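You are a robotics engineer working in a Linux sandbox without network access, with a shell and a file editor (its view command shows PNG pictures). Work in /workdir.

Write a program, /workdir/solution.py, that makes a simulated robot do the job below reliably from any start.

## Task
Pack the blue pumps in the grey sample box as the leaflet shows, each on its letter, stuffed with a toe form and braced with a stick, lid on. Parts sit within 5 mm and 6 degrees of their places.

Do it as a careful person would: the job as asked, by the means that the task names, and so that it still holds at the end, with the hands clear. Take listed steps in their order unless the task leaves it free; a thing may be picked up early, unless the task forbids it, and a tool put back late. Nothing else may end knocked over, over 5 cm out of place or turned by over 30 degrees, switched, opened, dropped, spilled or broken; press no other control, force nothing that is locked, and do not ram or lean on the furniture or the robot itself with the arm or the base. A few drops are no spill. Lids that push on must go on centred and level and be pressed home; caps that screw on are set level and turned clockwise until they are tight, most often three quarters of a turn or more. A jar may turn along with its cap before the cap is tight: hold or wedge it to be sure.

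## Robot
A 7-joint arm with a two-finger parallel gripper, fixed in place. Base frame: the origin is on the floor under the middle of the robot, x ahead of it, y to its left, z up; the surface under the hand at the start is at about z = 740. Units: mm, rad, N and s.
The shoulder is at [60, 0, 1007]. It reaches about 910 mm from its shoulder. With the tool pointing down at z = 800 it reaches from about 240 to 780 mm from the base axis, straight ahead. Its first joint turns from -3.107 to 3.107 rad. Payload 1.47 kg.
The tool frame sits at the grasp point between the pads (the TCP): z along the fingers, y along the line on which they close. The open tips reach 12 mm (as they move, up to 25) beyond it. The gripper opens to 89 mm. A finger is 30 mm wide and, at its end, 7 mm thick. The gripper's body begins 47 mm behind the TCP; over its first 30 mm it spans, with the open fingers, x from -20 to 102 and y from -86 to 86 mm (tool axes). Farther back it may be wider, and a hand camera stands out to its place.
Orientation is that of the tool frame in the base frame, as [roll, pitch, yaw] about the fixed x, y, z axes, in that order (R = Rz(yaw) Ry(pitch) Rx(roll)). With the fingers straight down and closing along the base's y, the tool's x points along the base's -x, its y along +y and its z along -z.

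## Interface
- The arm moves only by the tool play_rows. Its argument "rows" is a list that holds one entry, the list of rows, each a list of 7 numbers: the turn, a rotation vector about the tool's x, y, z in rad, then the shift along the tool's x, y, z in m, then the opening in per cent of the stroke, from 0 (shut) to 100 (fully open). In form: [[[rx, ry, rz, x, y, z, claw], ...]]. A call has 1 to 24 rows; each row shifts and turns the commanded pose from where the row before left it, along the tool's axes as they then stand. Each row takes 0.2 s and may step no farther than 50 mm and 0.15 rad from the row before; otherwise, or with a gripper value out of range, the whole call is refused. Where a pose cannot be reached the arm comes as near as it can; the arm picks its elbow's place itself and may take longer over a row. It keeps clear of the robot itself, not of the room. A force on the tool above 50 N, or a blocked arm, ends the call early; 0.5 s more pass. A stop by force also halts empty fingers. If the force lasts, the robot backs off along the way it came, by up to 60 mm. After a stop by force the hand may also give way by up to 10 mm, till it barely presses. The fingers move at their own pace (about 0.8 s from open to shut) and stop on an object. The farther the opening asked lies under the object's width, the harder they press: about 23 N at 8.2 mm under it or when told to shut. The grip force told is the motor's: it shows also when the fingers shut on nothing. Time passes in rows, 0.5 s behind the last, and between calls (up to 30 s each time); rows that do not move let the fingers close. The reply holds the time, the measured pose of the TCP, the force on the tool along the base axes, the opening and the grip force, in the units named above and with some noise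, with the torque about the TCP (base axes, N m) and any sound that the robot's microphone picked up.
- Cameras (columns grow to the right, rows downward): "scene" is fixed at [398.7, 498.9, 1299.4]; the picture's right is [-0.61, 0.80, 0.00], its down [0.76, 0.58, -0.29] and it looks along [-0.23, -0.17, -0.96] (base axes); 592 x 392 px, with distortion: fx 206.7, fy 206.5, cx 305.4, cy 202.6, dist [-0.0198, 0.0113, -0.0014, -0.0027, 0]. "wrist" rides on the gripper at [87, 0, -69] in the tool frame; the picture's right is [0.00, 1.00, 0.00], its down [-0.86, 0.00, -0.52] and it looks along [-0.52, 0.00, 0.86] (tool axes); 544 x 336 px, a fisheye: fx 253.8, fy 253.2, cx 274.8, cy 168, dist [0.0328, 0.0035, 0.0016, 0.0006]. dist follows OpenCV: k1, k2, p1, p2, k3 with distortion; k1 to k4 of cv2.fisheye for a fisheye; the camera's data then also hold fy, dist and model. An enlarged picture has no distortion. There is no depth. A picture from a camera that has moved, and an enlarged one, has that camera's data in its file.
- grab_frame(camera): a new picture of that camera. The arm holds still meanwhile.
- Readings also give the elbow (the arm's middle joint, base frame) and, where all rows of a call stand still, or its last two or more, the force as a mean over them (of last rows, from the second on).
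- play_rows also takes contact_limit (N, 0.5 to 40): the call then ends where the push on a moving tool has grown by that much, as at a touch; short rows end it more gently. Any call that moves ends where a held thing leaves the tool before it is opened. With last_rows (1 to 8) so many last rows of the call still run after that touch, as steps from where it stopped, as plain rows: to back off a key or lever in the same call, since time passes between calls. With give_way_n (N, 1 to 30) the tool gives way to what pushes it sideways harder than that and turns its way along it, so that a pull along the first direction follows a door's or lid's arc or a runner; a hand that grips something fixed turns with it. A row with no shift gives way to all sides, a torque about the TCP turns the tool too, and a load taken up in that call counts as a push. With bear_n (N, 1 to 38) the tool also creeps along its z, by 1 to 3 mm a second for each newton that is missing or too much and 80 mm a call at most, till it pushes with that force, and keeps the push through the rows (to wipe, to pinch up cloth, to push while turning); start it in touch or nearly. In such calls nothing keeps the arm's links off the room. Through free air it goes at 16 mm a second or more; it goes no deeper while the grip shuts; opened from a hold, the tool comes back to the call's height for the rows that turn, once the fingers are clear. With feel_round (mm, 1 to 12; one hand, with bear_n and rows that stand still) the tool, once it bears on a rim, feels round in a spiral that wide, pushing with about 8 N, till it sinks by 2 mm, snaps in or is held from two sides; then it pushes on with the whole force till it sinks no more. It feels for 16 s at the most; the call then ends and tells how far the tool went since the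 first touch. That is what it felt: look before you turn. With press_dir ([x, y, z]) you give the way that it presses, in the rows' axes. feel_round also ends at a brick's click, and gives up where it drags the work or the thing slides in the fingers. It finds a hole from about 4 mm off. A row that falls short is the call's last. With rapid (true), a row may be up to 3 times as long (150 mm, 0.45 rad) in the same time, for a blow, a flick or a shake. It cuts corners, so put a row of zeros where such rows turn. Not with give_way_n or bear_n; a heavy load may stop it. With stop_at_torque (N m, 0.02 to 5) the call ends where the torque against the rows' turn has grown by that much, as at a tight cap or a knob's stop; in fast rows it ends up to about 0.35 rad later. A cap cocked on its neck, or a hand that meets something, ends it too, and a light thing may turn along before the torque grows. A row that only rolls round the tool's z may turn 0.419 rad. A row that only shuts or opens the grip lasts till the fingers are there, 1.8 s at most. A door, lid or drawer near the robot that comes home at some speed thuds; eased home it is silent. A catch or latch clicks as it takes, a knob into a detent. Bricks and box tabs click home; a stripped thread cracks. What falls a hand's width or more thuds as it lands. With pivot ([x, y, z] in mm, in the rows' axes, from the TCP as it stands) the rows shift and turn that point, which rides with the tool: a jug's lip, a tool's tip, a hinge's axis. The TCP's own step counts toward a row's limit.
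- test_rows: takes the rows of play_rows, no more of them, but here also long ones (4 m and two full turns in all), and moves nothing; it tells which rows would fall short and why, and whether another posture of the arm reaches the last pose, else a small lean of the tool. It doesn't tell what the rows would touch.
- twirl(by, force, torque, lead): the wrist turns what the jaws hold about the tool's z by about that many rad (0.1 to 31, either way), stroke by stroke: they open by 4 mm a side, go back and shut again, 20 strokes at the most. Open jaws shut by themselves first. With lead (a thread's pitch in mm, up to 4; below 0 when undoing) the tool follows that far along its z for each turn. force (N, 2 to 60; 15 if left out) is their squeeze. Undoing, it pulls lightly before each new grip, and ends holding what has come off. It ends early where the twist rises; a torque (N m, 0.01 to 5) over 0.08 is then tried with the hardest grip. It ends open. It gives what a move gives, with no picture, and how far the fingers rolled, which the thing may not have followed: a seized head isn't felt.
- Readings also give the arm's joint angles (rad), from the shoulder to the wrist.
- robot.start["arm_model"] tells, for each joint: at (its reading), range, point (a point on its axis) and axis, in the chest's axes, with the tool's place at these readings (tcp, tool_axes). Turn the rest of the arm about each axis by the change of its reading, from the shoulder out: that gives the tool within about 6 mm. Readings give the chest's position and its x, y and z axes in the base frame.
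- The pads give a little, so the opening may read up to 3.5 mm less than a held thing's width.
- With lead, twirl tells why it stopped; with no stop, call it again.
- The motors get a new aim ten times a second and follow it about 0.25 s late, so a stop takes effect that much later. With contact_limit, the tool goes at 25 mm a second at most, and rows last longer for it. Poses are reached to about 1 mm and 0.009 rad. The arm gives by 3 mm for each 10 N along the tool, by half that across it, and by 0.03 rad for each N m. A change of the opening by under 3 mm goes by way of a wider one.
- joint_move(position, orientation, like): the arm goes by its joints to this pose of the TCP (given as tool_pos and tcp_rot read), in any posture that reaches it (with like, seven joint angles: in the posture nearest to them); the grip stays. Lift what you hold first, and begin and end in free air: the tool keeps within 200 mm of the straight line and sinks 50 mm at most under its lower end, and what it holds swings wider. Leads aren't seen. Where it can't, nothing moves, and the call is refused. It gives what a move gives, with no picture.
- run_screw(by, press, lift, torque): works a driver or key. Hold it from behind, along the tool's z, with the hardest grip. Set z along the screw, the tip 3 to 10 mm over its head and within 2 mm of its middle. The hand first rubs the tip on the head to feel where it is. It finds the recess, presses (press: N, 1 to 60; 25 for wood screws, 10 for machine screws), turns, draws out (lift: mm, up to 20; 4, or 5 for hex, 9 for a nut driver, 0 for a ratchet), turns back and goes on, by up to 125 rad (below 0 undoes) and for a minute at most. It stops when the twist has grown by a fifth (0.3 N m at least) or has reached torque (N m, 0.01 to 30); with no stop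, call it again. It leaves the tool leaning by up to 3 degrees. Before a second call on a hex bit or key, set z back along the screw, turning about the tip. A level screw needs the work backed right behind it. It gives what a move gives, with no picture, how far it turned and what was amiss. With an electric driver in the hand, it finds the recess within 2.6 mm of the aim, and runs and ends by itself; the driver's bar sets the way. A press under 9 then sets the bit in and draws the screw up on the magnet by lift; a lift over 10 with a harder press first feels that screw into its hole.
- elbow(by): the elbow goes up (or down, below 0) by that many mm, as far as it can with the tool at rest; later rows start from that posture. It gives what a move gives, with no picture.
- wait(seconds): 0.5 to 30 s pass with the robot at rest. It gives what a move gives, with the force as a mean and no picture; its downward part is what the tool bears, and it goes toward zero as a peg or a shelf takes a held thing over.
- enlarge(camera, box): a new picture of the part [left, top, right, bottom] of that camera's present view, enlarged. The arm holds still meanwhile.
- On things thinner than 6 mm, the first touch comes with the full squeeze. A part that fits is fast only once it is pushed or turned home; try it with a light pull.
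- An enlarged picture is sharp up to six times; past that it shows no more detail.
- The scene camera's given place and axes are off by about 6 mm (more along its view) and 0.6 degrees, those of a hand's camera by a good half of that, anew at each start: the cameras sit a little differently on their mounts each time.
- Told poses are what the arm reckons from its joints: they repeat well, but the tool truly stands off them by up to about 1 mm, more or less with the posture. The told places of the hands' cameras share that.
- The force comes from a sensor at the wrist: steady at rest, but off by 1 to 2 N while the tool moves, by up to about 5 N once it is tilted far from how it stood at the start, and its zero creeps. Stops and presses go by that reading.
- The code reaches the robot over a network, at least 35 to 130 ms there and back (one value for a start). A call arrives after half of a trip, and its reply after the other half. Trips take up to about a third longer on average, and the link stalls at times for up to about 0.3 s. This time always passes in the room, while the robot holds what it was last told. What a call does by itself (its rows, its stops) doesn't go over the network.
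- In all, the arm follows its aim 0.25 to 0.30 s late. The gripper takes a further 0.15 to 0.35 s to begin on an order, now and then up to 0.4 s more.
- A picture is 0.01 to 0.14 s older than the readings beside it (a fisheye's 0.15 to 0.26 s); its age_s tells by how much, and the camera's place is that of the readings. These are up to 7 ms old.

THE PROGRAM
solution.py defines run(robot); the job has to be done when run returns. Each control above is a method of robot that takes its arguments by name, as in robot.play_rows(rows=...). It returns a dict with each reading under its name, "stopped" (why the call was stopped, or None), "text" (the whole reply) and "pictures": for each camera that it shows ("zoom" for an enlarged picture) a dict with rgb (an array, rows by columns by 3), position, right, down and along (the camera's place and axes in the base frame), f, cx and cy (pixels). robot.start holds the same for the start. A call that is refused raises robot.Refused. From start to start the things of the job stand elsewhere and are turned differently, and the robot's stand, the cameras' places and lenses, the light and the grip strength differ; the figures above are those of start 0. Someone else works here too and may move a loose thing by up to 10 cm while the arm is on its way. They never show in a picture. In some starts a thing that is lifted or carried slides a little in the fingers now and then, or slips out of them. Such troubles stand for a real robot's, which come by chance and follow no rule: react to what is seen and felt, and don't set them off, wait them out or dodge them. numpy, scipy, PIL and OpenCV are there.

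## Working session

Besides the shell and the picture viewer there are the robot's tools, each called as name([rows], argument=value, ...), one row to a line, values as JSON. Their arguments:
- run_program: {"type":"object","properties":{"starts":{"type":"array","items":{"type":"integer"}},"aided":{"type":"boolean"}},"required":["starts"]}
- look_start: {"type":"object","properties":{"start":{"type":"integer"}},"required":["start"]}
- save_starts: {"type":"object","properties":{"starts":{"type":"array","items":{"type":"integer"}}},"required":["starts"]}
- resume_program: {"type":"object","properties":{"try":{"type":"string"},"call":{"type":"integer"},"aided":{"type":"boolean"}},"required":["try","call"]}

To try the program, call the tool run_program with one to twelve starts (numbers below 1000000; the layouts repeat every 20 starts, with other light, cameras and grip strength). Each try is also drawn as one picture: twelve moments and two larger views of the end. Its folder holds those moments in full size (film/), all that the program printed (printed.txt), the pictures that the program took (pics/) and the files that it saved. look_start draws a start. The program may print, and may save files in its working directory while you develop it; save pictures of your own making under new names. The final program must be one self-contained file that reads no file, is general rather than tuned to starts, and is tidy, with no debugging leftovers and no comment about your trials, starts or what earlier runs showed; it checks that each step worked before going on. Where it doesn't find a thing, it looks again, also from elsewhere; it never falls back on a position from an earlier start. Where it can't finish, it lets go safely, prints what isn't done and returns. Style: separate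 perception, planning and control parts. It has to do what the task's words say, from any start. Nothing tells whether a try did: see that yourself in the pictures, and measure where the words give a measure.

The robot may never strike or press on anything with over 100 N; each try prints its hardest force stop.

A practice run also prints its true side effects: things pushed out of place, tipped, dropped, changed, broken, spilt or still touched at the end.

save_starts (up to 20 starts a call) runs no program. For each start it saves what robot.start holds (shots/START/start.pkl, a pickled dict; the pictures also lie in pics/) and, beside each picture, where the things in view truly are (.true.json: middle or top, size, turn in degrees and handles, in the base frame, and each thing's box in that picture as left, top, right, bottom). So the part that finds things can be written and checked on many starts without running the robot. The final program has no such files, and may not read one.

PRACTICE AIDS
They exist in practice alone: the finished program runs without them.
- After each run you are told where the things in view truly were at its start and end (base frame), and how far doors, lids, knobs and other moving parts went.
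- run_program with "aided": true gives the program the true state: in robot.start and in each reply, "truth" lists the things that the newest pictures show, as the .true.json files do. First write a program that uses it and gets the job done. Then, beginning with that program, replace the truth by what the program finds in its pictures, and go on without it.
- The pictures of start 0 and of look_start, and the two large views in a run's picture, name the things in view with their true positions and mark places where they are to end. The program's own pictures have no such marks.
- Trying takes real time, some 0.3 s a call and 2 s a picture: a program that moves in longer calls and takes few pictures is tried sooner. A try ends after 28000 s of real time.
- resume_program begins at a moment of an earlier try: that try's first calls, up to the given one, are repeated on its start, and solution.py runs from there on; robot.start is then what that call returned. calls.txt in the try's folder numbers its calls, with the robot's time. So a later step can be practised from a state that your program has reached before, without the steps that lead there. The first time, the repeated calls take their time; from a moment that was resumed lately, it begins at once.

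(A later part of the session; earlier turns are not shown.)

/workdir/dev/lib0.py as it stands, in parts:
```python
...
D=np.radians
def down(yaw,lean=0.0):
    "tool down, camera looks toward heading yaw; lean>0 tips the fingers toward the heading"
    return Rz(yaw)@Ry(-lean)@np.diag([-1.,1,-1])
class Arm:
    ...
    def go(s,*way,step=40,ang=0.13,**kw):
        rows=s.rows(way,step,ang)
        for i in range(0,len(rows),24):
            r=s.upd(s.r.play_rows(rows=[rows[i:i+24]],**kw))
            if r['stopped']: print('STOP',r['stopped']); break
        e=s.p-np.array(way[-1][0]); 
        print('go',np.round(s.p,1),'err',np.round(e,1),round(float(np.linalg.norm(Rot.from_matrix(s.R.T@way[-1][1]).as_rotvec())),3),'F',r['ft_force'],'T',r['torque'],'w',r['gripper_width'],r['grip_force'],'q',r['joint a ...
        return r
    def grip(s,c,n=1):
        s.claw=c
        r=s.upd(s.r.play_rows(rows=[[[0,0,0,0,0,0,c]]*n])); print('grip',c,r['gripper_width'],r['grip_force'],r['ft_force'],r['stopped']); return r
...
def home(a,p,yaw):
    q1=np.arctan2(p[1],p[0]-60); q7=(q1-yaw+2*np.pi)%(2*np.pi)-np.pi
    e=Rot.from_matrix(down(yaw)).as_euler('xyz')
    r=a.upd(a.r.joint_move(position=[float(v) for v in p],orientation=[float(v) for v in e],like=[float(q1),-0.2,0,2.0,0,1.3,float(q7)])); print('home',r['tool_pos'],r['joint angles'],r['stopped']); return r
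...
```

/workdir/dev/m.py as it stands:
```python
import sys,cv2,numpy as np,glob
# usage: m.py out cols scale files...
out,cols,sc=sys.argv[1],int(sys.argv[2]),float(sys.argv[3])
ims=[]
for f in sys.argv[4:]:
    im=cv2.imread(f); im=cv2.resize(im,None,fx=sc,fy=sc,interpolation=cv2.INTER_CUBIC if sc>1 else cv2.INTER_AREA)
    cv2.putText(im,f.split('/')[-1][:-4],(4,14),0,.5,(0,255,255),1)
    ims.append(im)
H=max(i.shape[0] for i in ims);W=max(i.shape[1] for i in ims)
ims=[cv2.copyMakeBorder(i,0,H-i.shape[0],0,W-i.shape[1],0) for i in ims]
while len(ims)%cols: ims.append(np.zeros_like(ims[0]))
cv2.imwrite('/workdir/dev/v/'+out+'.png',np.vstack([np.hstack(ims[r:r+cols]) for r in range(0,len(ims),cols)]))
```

View /workdir/dev/v/a.png

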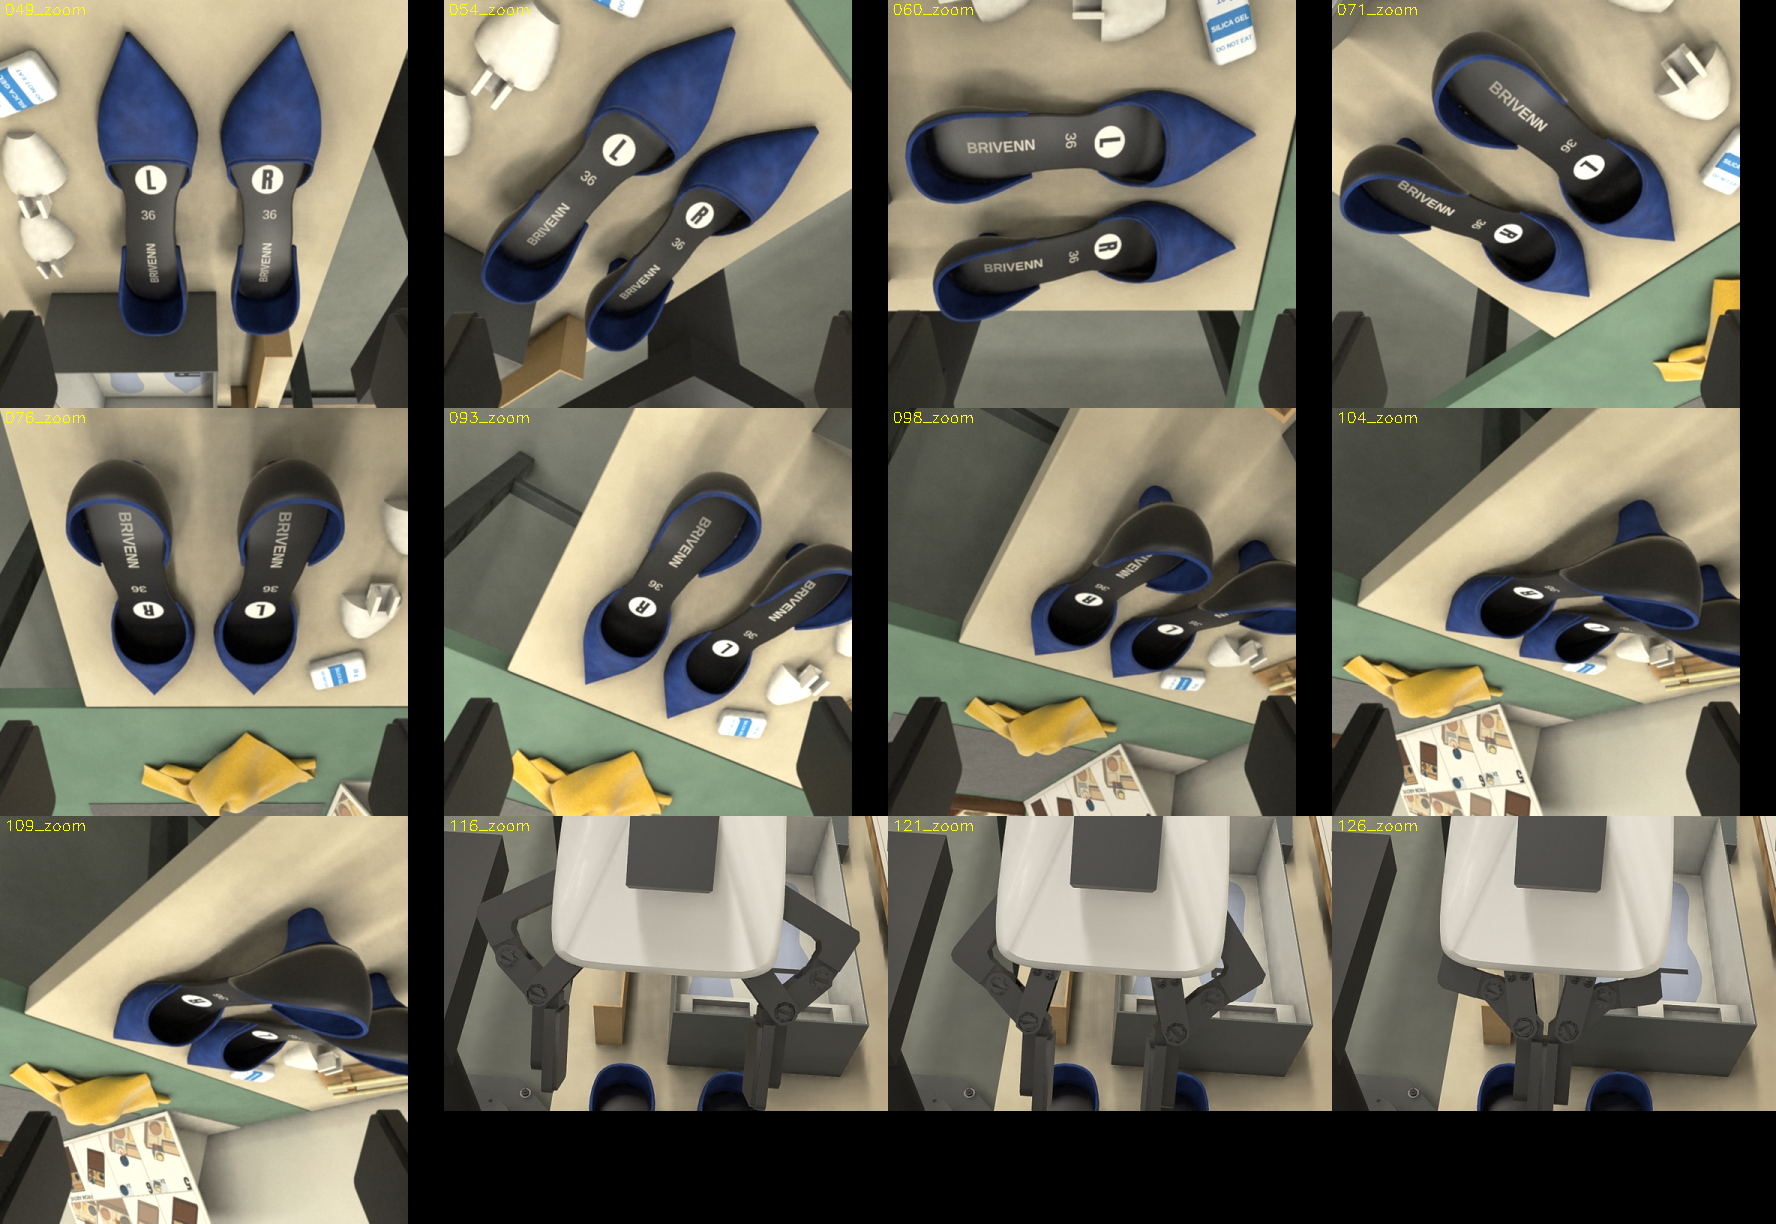

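View /workdir/dev/v/b.png

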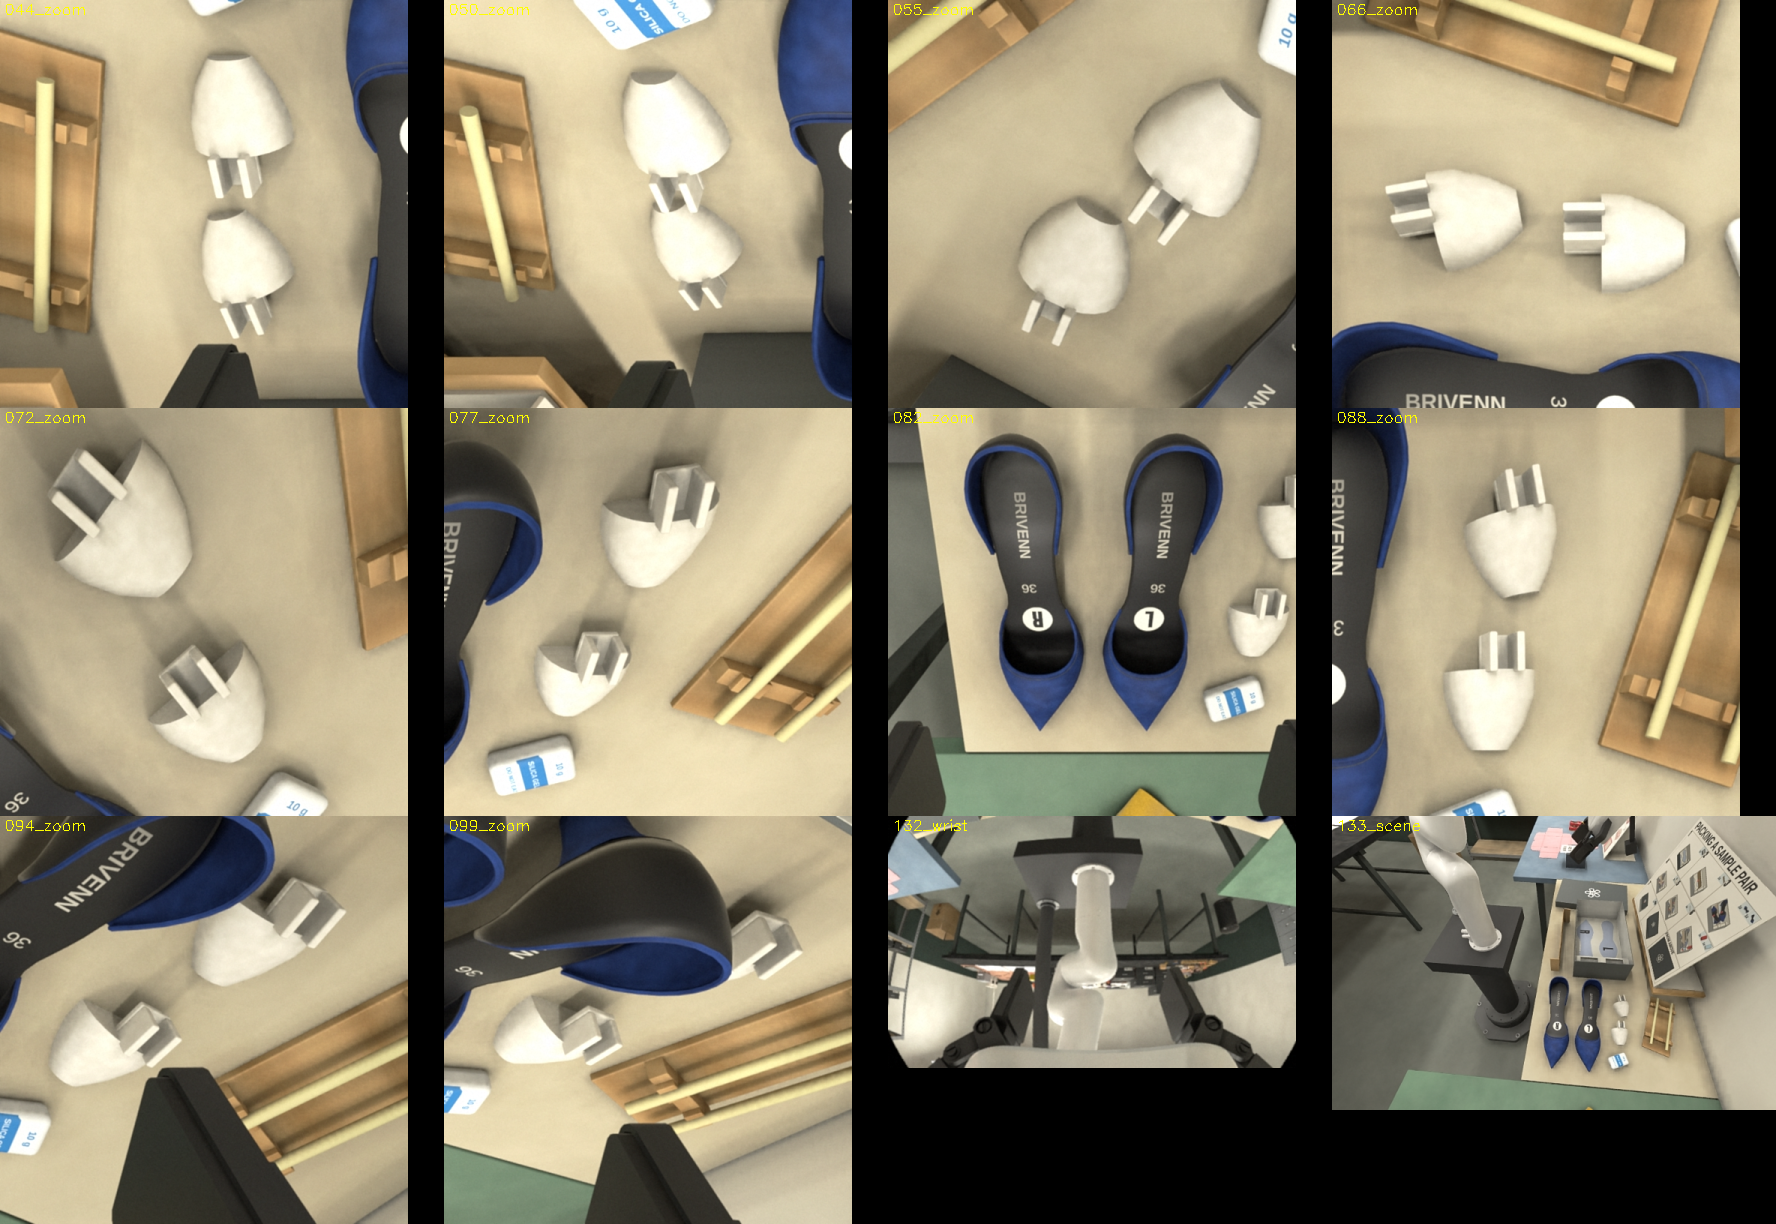

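```bash
cd /workdir; cat > dev/cam.py <<'E'
import numpy as np, cv2, json, glob, pickle
from scipy.spatial.transform import Rotation as Rot
def load(path):
    c=json.load(open(path[:-4]+'.json')); c['rgb']=cv2.imread(path)[:,:,::-1].copy(); c['name']=path.split('/')[-1][:3]
    R=np.array([c['right'],c['down'],c['along']],float); u,_,vt=np.linalg.svd(R); c['R']=u@vt; c['p']=np.array(c['position'],float)
    return c
def moved(c,x):
    c=dict(c); c['p']=c['p']+c['R'].T@x[:3]; c['R']=Rot.from_rotvec(x[3:6]).as_matrix().T@c['R']; return c
def proj(c,P):
    d=(np.asarray(P,float)-c['p'])@c['R'].T; x,y,z=d[...,0],d[...,1],d[...,2]
    m=c.get('model'); fy=c.get('fy',c['f'])
    if m=='fisheye':
        r=np.hypot(x,y)+1e-9; th=np.arctan2(r,z); k=c['dist']; t2=th*th
        td=th*(1+t2*(k[0]+t2*(k[1]+t2*(k[2]+t2*k[3])))); a,b=x/r*td,y/r*td
    else:
        a,b=x/z,y/z
        if m=='radial':
            k1,k2,p1,p2,k3=c['dist']; r2=a*a+b*b; g=1+r2*(k1+r2*(k2+r2*k3))
            a,b=a*g+2*p1*a*b+p2*(r2+2*a*a),b*g+p1*(r2+2*b*b)+2*p2*a*b
    return np.stack([c['cx']+c['f']*a,c['cy']+fy*b],-1)
def ray(c,uv):
    uv=np.asarray(uv,float); a=(uv[...,0]-c['cx'])/c['f']; b=(uv[...,1]-c['cy'])/c.get('fy',c['f'])
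    if c.get('model')=='fisheye':
        td=np.hypot(a,b)+1e-12; th=td.copy(); k=c['dist']
        for _ in range(10): t2=th*th; th=td/(1+t2*(k[0]+t2*(k[1]+t2*(k[2]+t2*k[3]))))
        d=np.stack([a/td*np.sin(th),b/td*np.sin(th),np.cos(th)],-1)
    else: d=np.stack([a,b,np.ones_like(a)],-1)
    d=d@c['R']; return d/np.linalg.norm(d,axis=-1,keepdims=True)
def tri(cs,uvs):
    A=np.zeros((3,3));b=np.zeros(3)
    for c,uv in zip(cs,uvs):
        d=ray(c,uv); M=np.eye(3)-np.outer(d,d); A+=M; b+=M@c['p']
    X=np.linalg.solve(A,b); return X,[round(float(np.linalg.norm(proj(c,X)-uv)),1) for c,uv in zip(cs,uvs)]
def plane(c,uv,z):
    d=ray(c,uv); return c['p']+d*((z-c['p'][2])/d[...,2])[...,None]
def ortho(c,o,ex,ey,nx,ny,s):
    "image on plane: pixel (i,j) -> o+ex*i/s+ey*j/s"
    I,J=np.meshgrid(np.arange(nx*s)/s,np.arange(ny*s)/s)
    uv=proj(c,np.array(o)+I[...,None]*np.array(ex)+J[...,None]*np.array(ey)).astype(np.float32)
    return cv2.remap(c['rgb'],uv[...,0],uv[...,1],cv2.INTER_CUBIC)
def save(n,im): cv2.imwrite(f'/workdir/dev/v/{n}.png',np.ascontiguousarray(im[:,:,::-1]) if im.ndim==3 else im)
E
cat > dev/ba.py <<'E'
import sys; sys.path.insert(0,'dev')
from cam import *
from scipy.optimize import least_squares
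from scipy.sparse import lil_matrix
run=sys.argv[1]; hi=int(sys.argv[2])
fs=sorted(glob.glob(f'runs/{run}/pics/*_zoom.png')); fs=[f for f in fs if int(f.split('/')[-1][:3])<hi]
cs=[load(f) for f in fs]; cs=[c for c in cs if c['rgb'].shape[0]==544]
poses=[];pid=[]
for c in cs:
    if not poses or np.linalg.norm(poses[-1]-c['p'])>2: poses.append(c['p'])
    pid.append(len(poses)-1)
sift=cv2.SIFT_create(contrastThreshold=0.015)
F=[sift.detectAndCompute(cv2.cvtColor(c['rgb'],cv2.COLOR_RGB2GRAY),None) for c in cs]
F=[(np.array([k.pt for k in kp])-0.25,d) for kp,d in F]
bf=cv2.BFMatcher(); M=[]
for i in range(len(cs)):
  for j in range(i):
    if pid[i]==pid[j]: continue
    m=[a for a,b in bf.knnMatch(F[i][1],F[j][1],k=2) if a.distance<0.65*b.distance]
    if not m: continue
    a=F[i][0][[x.queryIdx for x in m]]; b=F[j][0][[x.trainIdx for x in m]]
    da,db=ray(cs[i],a),ray(cs[j],b); n=np.cross(da,db); s=np.linalg.norm(n,axis=1); t=cs[j]['p']-cs[i]['p']
    dist=np.abs(n@t)/s; la=np.einsum('ij,ij->i',np.cross(t,db),n)/s**2; X=cs[i]['p']+da*la[:,None]
    ok=(dist<12)&(s>0.1)&(X[:,2]>725)&(X[:,2]<1100)&(la>150)
    if ok.sum()>=3: M.append((i,j,a[ok],b[ok]))
print(len(M),sum(len(m[2]) for m in M))
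def cams(x): return [moved(moved(c,x[:6]),x[6+6*k:12+6*k] if len(x)>6 else np.zeros(6)) for c,k in zip(cs,pid)]
def res(x):
    C=cams(x); r=[]
    for i,j,a,b in M:
        n=np.cross(ray(C[i],a),ray(C[j],b)); r.append(n@(C[j]['p']-C[i]['p'])/np.linalg.norm(n,axis=1)/0.3)
    r.append(x[:6]/[3,3,3,.006,.006,.006])
    return np.concatenate(r)
x=least_squares(res,np.zeros(6),loss='cauchy',f_scale=5,x_scale=[1,1,1,.003,.003,.003]).x
x=least_squares(res,x,loss='cauchy',x_scale=[1,1,1,.003,.003,.003]).x
print('hand-eye',x.round(4),np.median(np.abs(res(x)))*.3)
n=len(poses); sig=np.tile([.4,.4,.4,.0012,.0012,.0012],n)
def res2(x):
    r=res(x); return np.concatenate([np.sign(r)*np.sqrt(np.log1p(r*r))*.5,x[6:]/sig])
x=least_squares(res2,np.r_[x,np.zeros(6*n)],x_scale=np.r_[[1,1,1,.003,.003,.003],sig],max_nfev=12).x
print('hand-eye',x[:6].round(4),np.median(np.abs(res(x)))*.3); print(np.abs(x[6:].reshape(-1,6)).max(0).round(4))
C=cams(x); pickle.dump({c['name']:c for c in C},open(f'dev/cal_{run[:3]}.pkl','wb'))
Z=[]
for i,j,a,b in M:
    for p,q in zip(a,b):
        X,e=tri([C[i],C[j]],[p,q])
        if max(e)<1: Z.append(X)
Z=np.array(Z); np.save(f'dev/pts_{run[:3]}.npy',Z); h,e=np.histogram(Z[:,2],np.arange(734,750)); print(dict(zip(e.tolist(),h.tolist())))
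E
time python3 dev/ba.py 005_start16 112; cat runs/005_start16/pics/006_zoom.json
```

```text
230 4810
hand-eye [-3.6072e+00  5.7247e+00 -9.0593e+00  2.3000e-03  6.5000e-03  5.0000e-03] 0.3499028611129888
hand-eye [-2.8313e+00  5.5400e+00 -9.1698e+00  1.8000e-03  4.2000e-03  5.0000e-03] 0.1506077106146222
[0.3945 0.2917 0.3918 0.0005 0.0005 0.0007]
{734: 0, 735: 12, 736: 4, 737: 7, 738: 10, 739: 26, 740: 22, 741: 35, 742: 126, 743: 104, 744: 61, 745: 52, 746: 35, 747: 32, 748: 20}
{"position": [505.3, -14.0, 1158.8], "right": [1.0, -0.0, -0.001], "down": [-0.0, -1.0, 0.007], "along": [-0.001, -0.007, -1.0], "f": 462.4, "cx": 273.9, "cy": 319.2, "age_s": 0.183}
real	0m17.270s
user	0m21.485s
sys	0m0.344s
```

```bash
cd /workdir; cat > dev/t1.py <<'E'
import sys; sys.path.insert(0,'dev')
from cam import *
Z=np.load('dev/pts_005.npy')
inb=(abs(Z[:,0]-505)<80)&(abs(Z[:,1]-35)<120)&(Z[:,2]<750)
print('floor',np.percentile(Z[inb,2],[25,50,75]),inb.sum())
t=(~inb)&(Z[:,2]<743)&(Z[:,1]>-450)&(Z[:,1]<420); print('table',np.percentile(Z[t,2],[25,50,75]),t.sum())
t=(abs(Z[:,0]-486)<60)&(abs(Z[:,1]-314)<60); print('lid',np.percentile(Z[t,2],[25,50,75]) if t.any() else 0,t.sum())
t=(abs(Z[:,0]-550)<20)&(abs(Z[:,1]+403)<12); print('sachet',np.percentile(Z[t,2],[25,50,75]),t.sum())
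for x0 in (379,468):
  t=(abs(Z[:,0]-x0)<12)&(abs(Z[:,1]+314)<122); P=Z[t]
  print([ (y, round(float(np.median(P[abs(P[:,1]+314-y)<3,2]-740)),1)) for y in range(-60,110,6) if (abs(P[:,1]+314-y)<3).sum()>3])
# pixel convention: compare zooms with fisheye from same pose
P='runs/005_start16/pics/'
for a,b in (('037_wrist','038_zoom'),('037_wrist','039_zoom'),('038_zoom','039_zoom'),('064_wrist','066_zoom'),('065_zoom','066_zoom'),('086_wrist','087_zoom'),('087_zoom','088_zoom'),('005_wrist','006_zoom')):
    A,B=load(P+a+'.png'),load(P+b+'.png')
    uv=np.stack(np.meshgrid(np.arange(544.),np.arange(544.)),-1); m=proj(A,B['p']+ray(B,uv)*300).astype(np.float32)
    w=cv2.remap(A['rgb'],m[...,0],m[...,1],cv2.INTER_CUBIC)
    g=lambda i:cv2.GaussianBlur(cv2.cvtColor(i,cv2.COLOR_RGB2GRAY).astype(np.float32),(0,0),2)
    mask=((m>3).all(-1)&(m[...,0]<A['rgb'].shape[1]-3)&(m[...,1]<A['rgb'].shape[0]-3)).astype(np.uint8)
    _,W=cv2.findTransformECC(g(B['rgb']),g(w),np.eye(2,3,dtype=np.float32),cv2.MOTION_AFFINE,(3,100,1e-6),mask,1)
    print(a,b,round(B['f']/A['f'],2),(W@[272,272,1]-272).round(2),W[:,:2].round(4).ravel(), (B['p']-A['p']).round(2))
C=pickle.load(open('dev/cal_005.pkl','rb'))
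ims=[ortho(C[n],[505-100,15-170,z],[0,1,0],[1,0,0],340,200,2.5) for n,z in (('006',742.5),('033',834))]
save('a',np.vstack(ims))
E
python3 dev/t1.py
```

```text
floor [742.48445824 743.01816895 744.20048449] 330
table [738.32736019 740.1286244  741.89810663] 75
lid [768.82268169 768.82268169 768.82268169] 2
sachet [755.32309307 755.75210639 756.1274331 ] 321
[(-18, 11.9), (-12, 13.3), (-6, 15.9), (0, 17.2), (18, 24.7), (42, 34.0), (48, 34.9), (54, 37.9), (60, 38.8), (66, 39.7), (72, 40.9), (78, 41.3), (84, 41.8), (90, 41.8)]
[(-18, 11.8), (-12, 13.2), (-6, 15.8), (18, 24.4), (42, 34.2), (48, 35.5), (54, 37.8), (60, 39.0), (66, 40.3), (72, 41.0), (78, 41.5), (84, 41.8), (90, 41.9)]
037_wrist 038_zoom 2.36 [-1.01 -1.01] [ 1.0001e+00 -3.0000e-04  2.0000e-04  1.0012e+00] [0. 0. 0.]
037_wrist 039_zoom 3.85 [-1.5  -1.01] [ 1.0007e+00 -2.0000e-04 -2.0000e-04  1.0019e+00] [0. 0. 0.]
038_zoom 039_zoom 1.63 [0.04 0.1 ] [ 9.9940e-01  2.0000e-04 -2.0000e-04  1.0005e+00] [0. 0. 0.]
064_wrist 066_zoom 3.96 [-2.54 -1.44] [ 1.0009e+00  1.4000e-03 -1.0000e-03  1.0006e+00] [0. 0. 0.]
065_zoom 066_zoom 1.67 [-0.07  0.28] [ 1.0004e+00 -2.0000e-04 -1.0000e-04  9.9920e-01] [0. 0. 0.]
086_wrist 087_zoom 2.37 [-1.15 -1.29] [1.0004e+00 2.0000e-04 4.0000e-04 1.0014e+00] [0. 0. 0.]
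087_zoom 088_zoom 1.6 [-0.67 -0.25] [9.984e-01 4.000e-04 2.000e-04 9.992e-01] [0. 0. 0.]
005_wrist 006_zoom 1.82 [-0.55 -0.68] [1.0006e+00 1.2000e-03 4.0000e-04 1.0011e+00] [0. 0. 0.]
```

View /workdir/dev/v/a.png

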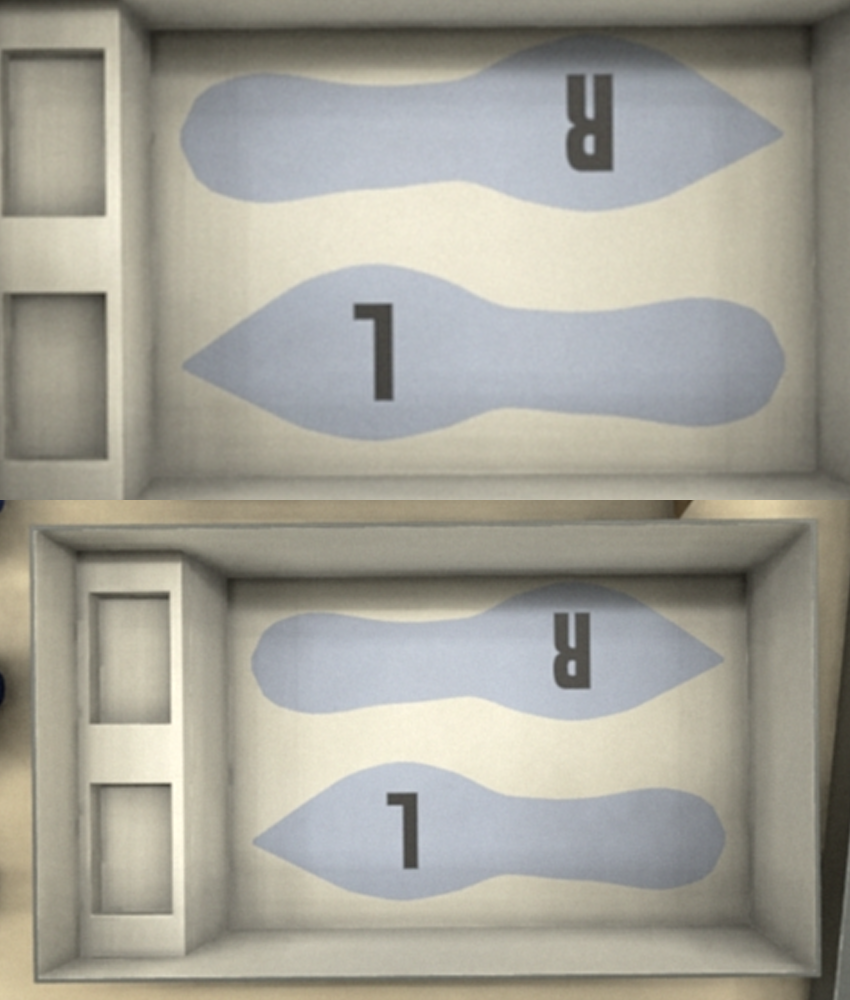

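```bash
cd /workdir; cat > dev/t2.py <<'E'
import sys; sys.path.insert(0,'dev')
from cam import *
C=pickle.load(open('dev/cal_005.pkl','rb'))
names=['038','043','049','054','060','065','071','076','082','087','093','098','104','109']
xs=np.arange(-130,130,1.);ys=np.arange(-42,42,1.);zs=np.arange(0,90,1.)
G=np.stack(np.meshgrid(xs,ys,zs,indexing='ij'),-1)
out=[]
V=np.ones(G.shape[:3],bool)
for x0,sg in ((468,1),(379,-1)):
    P=np.stack([x0+sg*G[...,1],-314-G[...,0],740+G[...,2]],-1)
    vote=np.zeros(G.shape[:3])
    for n in names:
        c=C[n]; im=c['rgb'].astype(float)
        bg=(im[...,0]>95)&(im[...,0]>im[...,2]+12)|((im[...,1]>im[...,2]+12)&(im[...,1]>90))
        bg=cv2.morphologyEx(bg.astype(np.uint8),cv2.MORPH_OPEN,np.ones((5,5)))
        uv=np.round(proj(c,P)).astype(int); ok=(uv>=0).all(-1)&(uv<544).all(-1); uv=np.clip(uv,0,543)
        vote+=ok&(bg[uv[...,1],uv[...,0]]>0)
    v=vote<1; V&=v
    top=(v*zs).max(2).T[::-1]*3; side=v.sum(1).T[::-1]*3.4
    out.append(np.vstack([top,side]))
    for x in range(-124,125,8):
        s=v[x+130]; 
        if s.any(): print(x,ys[s.any(1)][[0,-1]],zs[s.any(0)][[0,-1]],end=' | ')
    print()
o=cv2.resize(np.hstack(out).clip(0,255).astype(np.uint8),None,fx=3,fy=3,interpolation=0)
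o=np.dstack([o]*3)
t=[ortho(C[n],[468+42,-314+130,z],[0,-1,0],[-1,0,0],260,84,3) for n,z in (('065',752),('065',780))]
save('a',np.vstack([o,np.hstack(t)]))
E
python3 dev/t2.py
```

```text
-116 [-14.  24.] [31. 84.] | -108 [-19.  29.] [ 2. 89.] | -100 [-22.  33.] [ 0. 89.] | -92 [-24.  35.] [ 0. 81.] | -84 [-25.  36.] [ 0. 75.] | -76 [-24.  35.] [ 0. 67.] | -68 [-23.  34.] [ 0. 59.] | -60 [-21.  33.] [ 0. 55.] | -52 [-20.  31.] [ 0. 53.] | -44 [-16.  29.] [ 0. 48.] | -36 [-15.  27.] [ 0. 36.] | -28 [-16.  26.] [ 0. 31.] | -20 [-16.  26.] [ 0. 33.] | -12 [-17.  25.] [ 0. 33.] | -4 [-19.  26.] [ 0. 27.] | 4 [-24.  28.] [ 0. 29.] | 12 [-28.  31.] [ 0. 57.] | 20 [-31.  33.] [ 0. 54.] | 28 [-33.  35.] [ 0. 54.] | 36 [-35.  36.] [ 0. 54.] | 44 [-36.  36.] [ 0. 47.] | 52 [-35.  36.] [ 0. 42.] | 60 [-34.  34.] [ 0. 38.] | 68 [-31.  32.] [ 0. 35.] | 76 [-28.  30.] [ 0. 31.] | 84 [-22.  26.] [ 0. 27.] | 92 [-17.  21.] [ 0. 24.] | 100 [-12.  17.] [ 0. 20.] | 108 [-6. 13.] [ 0. 17.] | 116 [0. 9.] [ 0. 14.] | 
-116 [-13.  24.] [35. 83.] | -108 [-19.  30.] [13. 89.] | -100 [-22.  33.] [ 0. 89.] | -92 [-24.  36.] [ 0. 89.] | -84 [-24.  35.] [ 0. 86.] | -76 [-24.  34.] [ 0. 79.] | -68 [-22.  32.] [ 0. 70.] | -60 [-21.  31.] [ 0. 65.] | -52 [-20.  29.] [ 0. 58.] | -44 [-18.  26.] [ 0. 55.] | -36 [-18.  25.] [ 0. 51.] | -28 [-19.  24.] [ 0. 49.] | -20 [-20.  23.] [ 0. 84.] | -12 [-21.  23.] [ 0. 81.] | -4 [-21.  24.] [ 0. 77.] | 4 [-24.  27.] [ 0. 65.] | 12 [-29.  30.] [ 0. 54.] | 20 [-31.  33.] [ 0. 51.] | 28 [-34.  34.] [ 0. 53.] | 36 [-35.  36.] [ 0. 48.] | 44 [-36.  36.] [ 0. 45.] | 52 [-35.  36.] [ 0. 42.] | 60 [-34.  34.] [ 0. 39.] | 68 [-31.  32.] [ 0. 35.] | 76 [-28.  30.] [ 0. 31.] | 84 [-23.  26.] [ 0. 28.] | 92 [-17.  22.] [ 0. 24.] | 100 [-12.  18.] [ 0. 20.] | 108 [-6. 13.]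 [ 0. 17.] | 116 [0. 9.] [ 0. 13.] | 
```

View /workdir/dev/v/a.png

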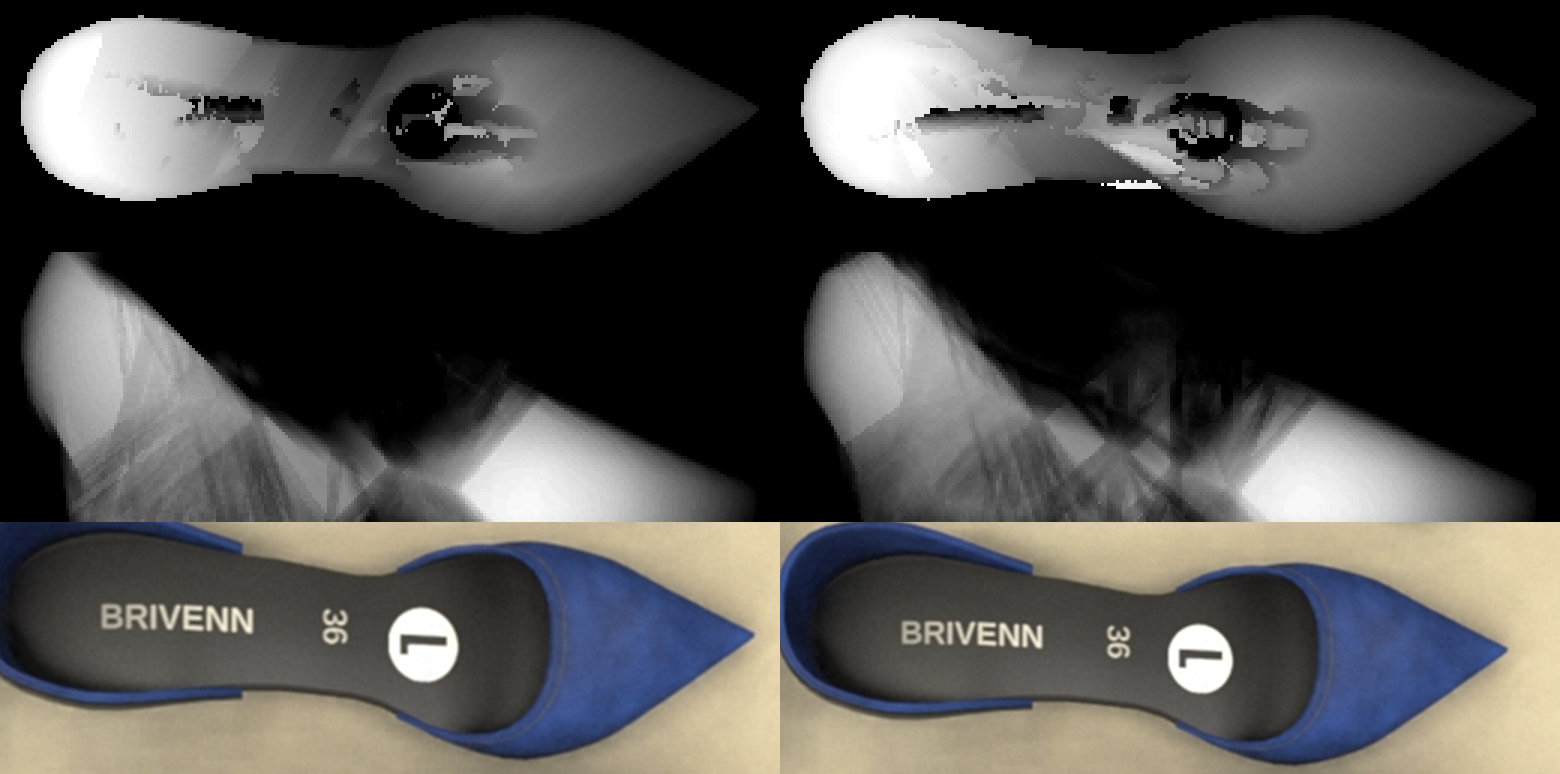

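```bash
cd /workdir
cat > dev/e3.py <<'E'
def run(robot):
    a=Arm(robot)
    home(a,[400,-170,1000],D(-90))
    R=down(D(-90))
    for claw,reach in ((0,24.4),(25,24.9),(65,22.6)):
        a.grip(claw,1)
        w=a.last['gripper_width']
        a.go(([205+ (0 if claw<50 else -0),-200,900],R))
        out=[]
        for depth in ((3,12,22,32,40,46,52,58,64,70) if claw<50 else (3,22,32,40,46,52)):
            z=740-depth+reach
            x0=300-w/2-min(8+depth*.62,52)-7
            a.go(([x0,-200,max(z,a.p[2])],R),([x0,-200,z],R),step=20)
            r=a.go(([x0+32,-200,z],R),step=2,contact_limit=3)
            out.append((depth,round(a.p[0]+w/2,1),round(a.p[2],1),r['ft_force'][0],r['stopped'] is not None))
            a.go(([x0-3,-200,z],R))
        a.go(([205,-200,900],R))
        open('out.txt','a').write(f'{claw} {w} {out}\n')
    print(open('out.txt').read())
E
cat dev/lib0.py dev/e3.py > solution.py; python3 - <<'E'
import sys; sys.path.insert(0,'/workdir/dev')
from cam import *
C=pickle.load(open('/workdir/dev/cal_005.pkl','rb'))
for n in ('038','065','087'):
    im=ortho(C[n],[270,-350,740],[0,1,0],[1,0,0],100,60,4).mean(1)[:,0]
    print(n,270+(np.argmax(np.diff(im))+.5)/4)
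E
```

```text
038 298.375
065 298.375
087 298.375
```

run_program(starts=[16], aided=true)

```text
start 16: the program ran to its end; ended at 141 s after 88 calls; force stops 1, the hardest at 50 N; side effects: none; picture: runs/006_start16/film.png
truly, at the start (base frame, mm): sample box middle [505.0, 15.0, 787.0], turned -90.0 degrees; sample box lid middle [486.0, 314.0, 756.0], turned -6.0 degrees; box divider middle [361.0, 6.0, 775.0], turned -89.0 degrees; left blue pump middle [468.0, -314.0, 781.0], turned -180.0 degrees; pulp toe form middle [575.0, -245.0, 755.0], turned -170.0 degrees; shoe stick middle [666.0, -283.0, 759.0], turned 161.0 degrees; right blue pump middle [379.0, -314.0, 781.0], turned -180.0 degrees; pulp toe form middle [562.0, -329.0, 755.0], turned -180.0 degrees; shoe stick middle [706.0, -297.0, 759.0], turned 161.0 degrees; drying sachet middle [550.0, -403.0, 748.0], turned -69.0 degrees; heel tip carton middle [744.0, 319.0, 752.0], turned 160.0 degrees; leaflet middle [722.0, 0.0, 963.0], turned -90.0 degrees; stick rest middle [685.0, -290.0, 750.0], turned -109.0 degrees
truly, at the end (base frame, mm): sample box middle [505.0, 15.0, 787.0], turned -90.0 degrees; sample box lid middle [486.0, 314.0, 756.0], turned -6.0 degrees; box divider middle [361.0, 6.0, 775.0], turned -89.0 degrees; left blue pump middle [468.0, -314.0, 781.0], turned -180.0 degrees; pulp toe form middle [575.0, -245.0, 755.0], turned -170.0 degrees; shoe stick middle [666.0, -283.0, 759.0], turned 161.0 degrees; right blue pump middle [379.0, -314.0, 781.0], turned -180.0 degrees; pulp toe form middle [562.0, -329.0, 755.0], turned -180.0 degrees; shoe stick middle [706.0, -297.0, 759.0], turned 161.0 degrees; drying sachet middle [550.0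, -403.0, 748.0], turned -69.0 degrees
 0.1 q [-0.354, 0.106, -0.372, 2.913, 0.291, 0.134, -2.58]
go [ 223.8 -200.1  716.5] err [-0.6 -0.1 -0.1] 0.005 F [-0.5, -0.3, -0.1] T [0.04, -0.06, 0.0] w 58.1 0.2 q [-0.4, 0.072, -0.407, 2.971, 0.265, 0.108, -2.644]
go [ 224.8 -200.3  711. ] err [ 1.1 -0.3  0.4] 0.004 F [-0.1, 0.0, 0.1] T [0.01, -0.01, 0.0] w 58.1 0.1 q [-0.459, 0.11, -0.307, 2.957, 0.393, 0.086, -2.723]
STOP stopped in row 13: the force on the tool changed by as much as was asked; the commanded pose now lies on the row's line, as far along as the tool got
go [ 245.5 -199.8  711.8] err [-10.2   0.2   1.2] 0.002 F [-0.4, -0.3, -0.1] T [0.05, -0.06, 0.0] w 58.1 0.0 q [-0.408, 0.129, -0.307, 2.916, 0.372, 0.108, -2.653]
go [ 220.4 -199.9  709.5] err [-0.3  0.1 -1.1] 0.004 F [-0.7, -0.3, -1.0] T [0.03, -0.07, 0.01] w 58.1 0.2 q [-0.496, 0.112, -0.276, 2.965, 0.414, 0.077, -2.749]
go [ 204.3 -200.8  899.9] err [-0.7 -0.8 -0.1] 0.007 F [-0.6, -0.2, 0.1] T [0.03, -0.07, -0.01] w 58.1 0.1 q [-0.557, -0.813, -0.393, 2.859, -0.319, 1.072, -2.253]
0 0.0 [(3, np.float64(291.9), np.float64(760.9), -0.6, True), (12, np.float64(285.1), np.float64(751.7), -1.0, True), (22, np.float64(285.3), np.float64(741.6), -0.5, True), (32, np.float64(284.9), np.float64(731.5), -0.8, True), (40, np.float64(284.4), np.float64(723.9), -0.2, True), (46, np.float64(279.1), np.float64(718.4), -0.5, True), (52, np.float64(273.5), np.float64(712.1), -0.2, True), (58, np.float64(263.0), np.float64(707.4), -0.3, True), (64, np.float64(246.6), np.float64(700.7), -1.0, True), (70, np.float64(246.2), np.float64(695.5), -0.9, True)]
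25 22.0 [(3, np.float64(292.5), np.float64(761.6), -1.5, True), (12, np.float64(284.2), np.float64(752.5), -1.7, True), (22, np.float64(284.2), np.float64(741.8), -1.4, True), (32, np.float64(284.2), np.float64(732.7), -1.8, True), (40, np.float64(284.2), np.float64(725.2), -0.7, True), (46, np.float64(277.8), np.float64(718.8), -0.2, True), (52, np.float64(271.7), np.float64(712.4), -0.6, True), (58, np.float64(265.5), np.float64(708.0), -0.4, True), (64, np.float64(253.2), np.float64(702.1), -0.3, True), (70, np.float64(246.7), np.float64(694.8), -1.2, True)]
65 58.1 [(3, np.float64(292.0), np.float64(759.7), -1.5, True), (22, np.float64(284.4), np.float64(740.3), -1.2, True), (32, np.float64(284.2), np.float64(730.3), -1.1, True), (40, np.float64(284.0), np.float64(721.9), -1.5, True), (46, np.float64(279.6), np.float64(716.6), -0.3, True), (52, np.float64(274.6), np.float64(711.8), -0.4, True)]
```

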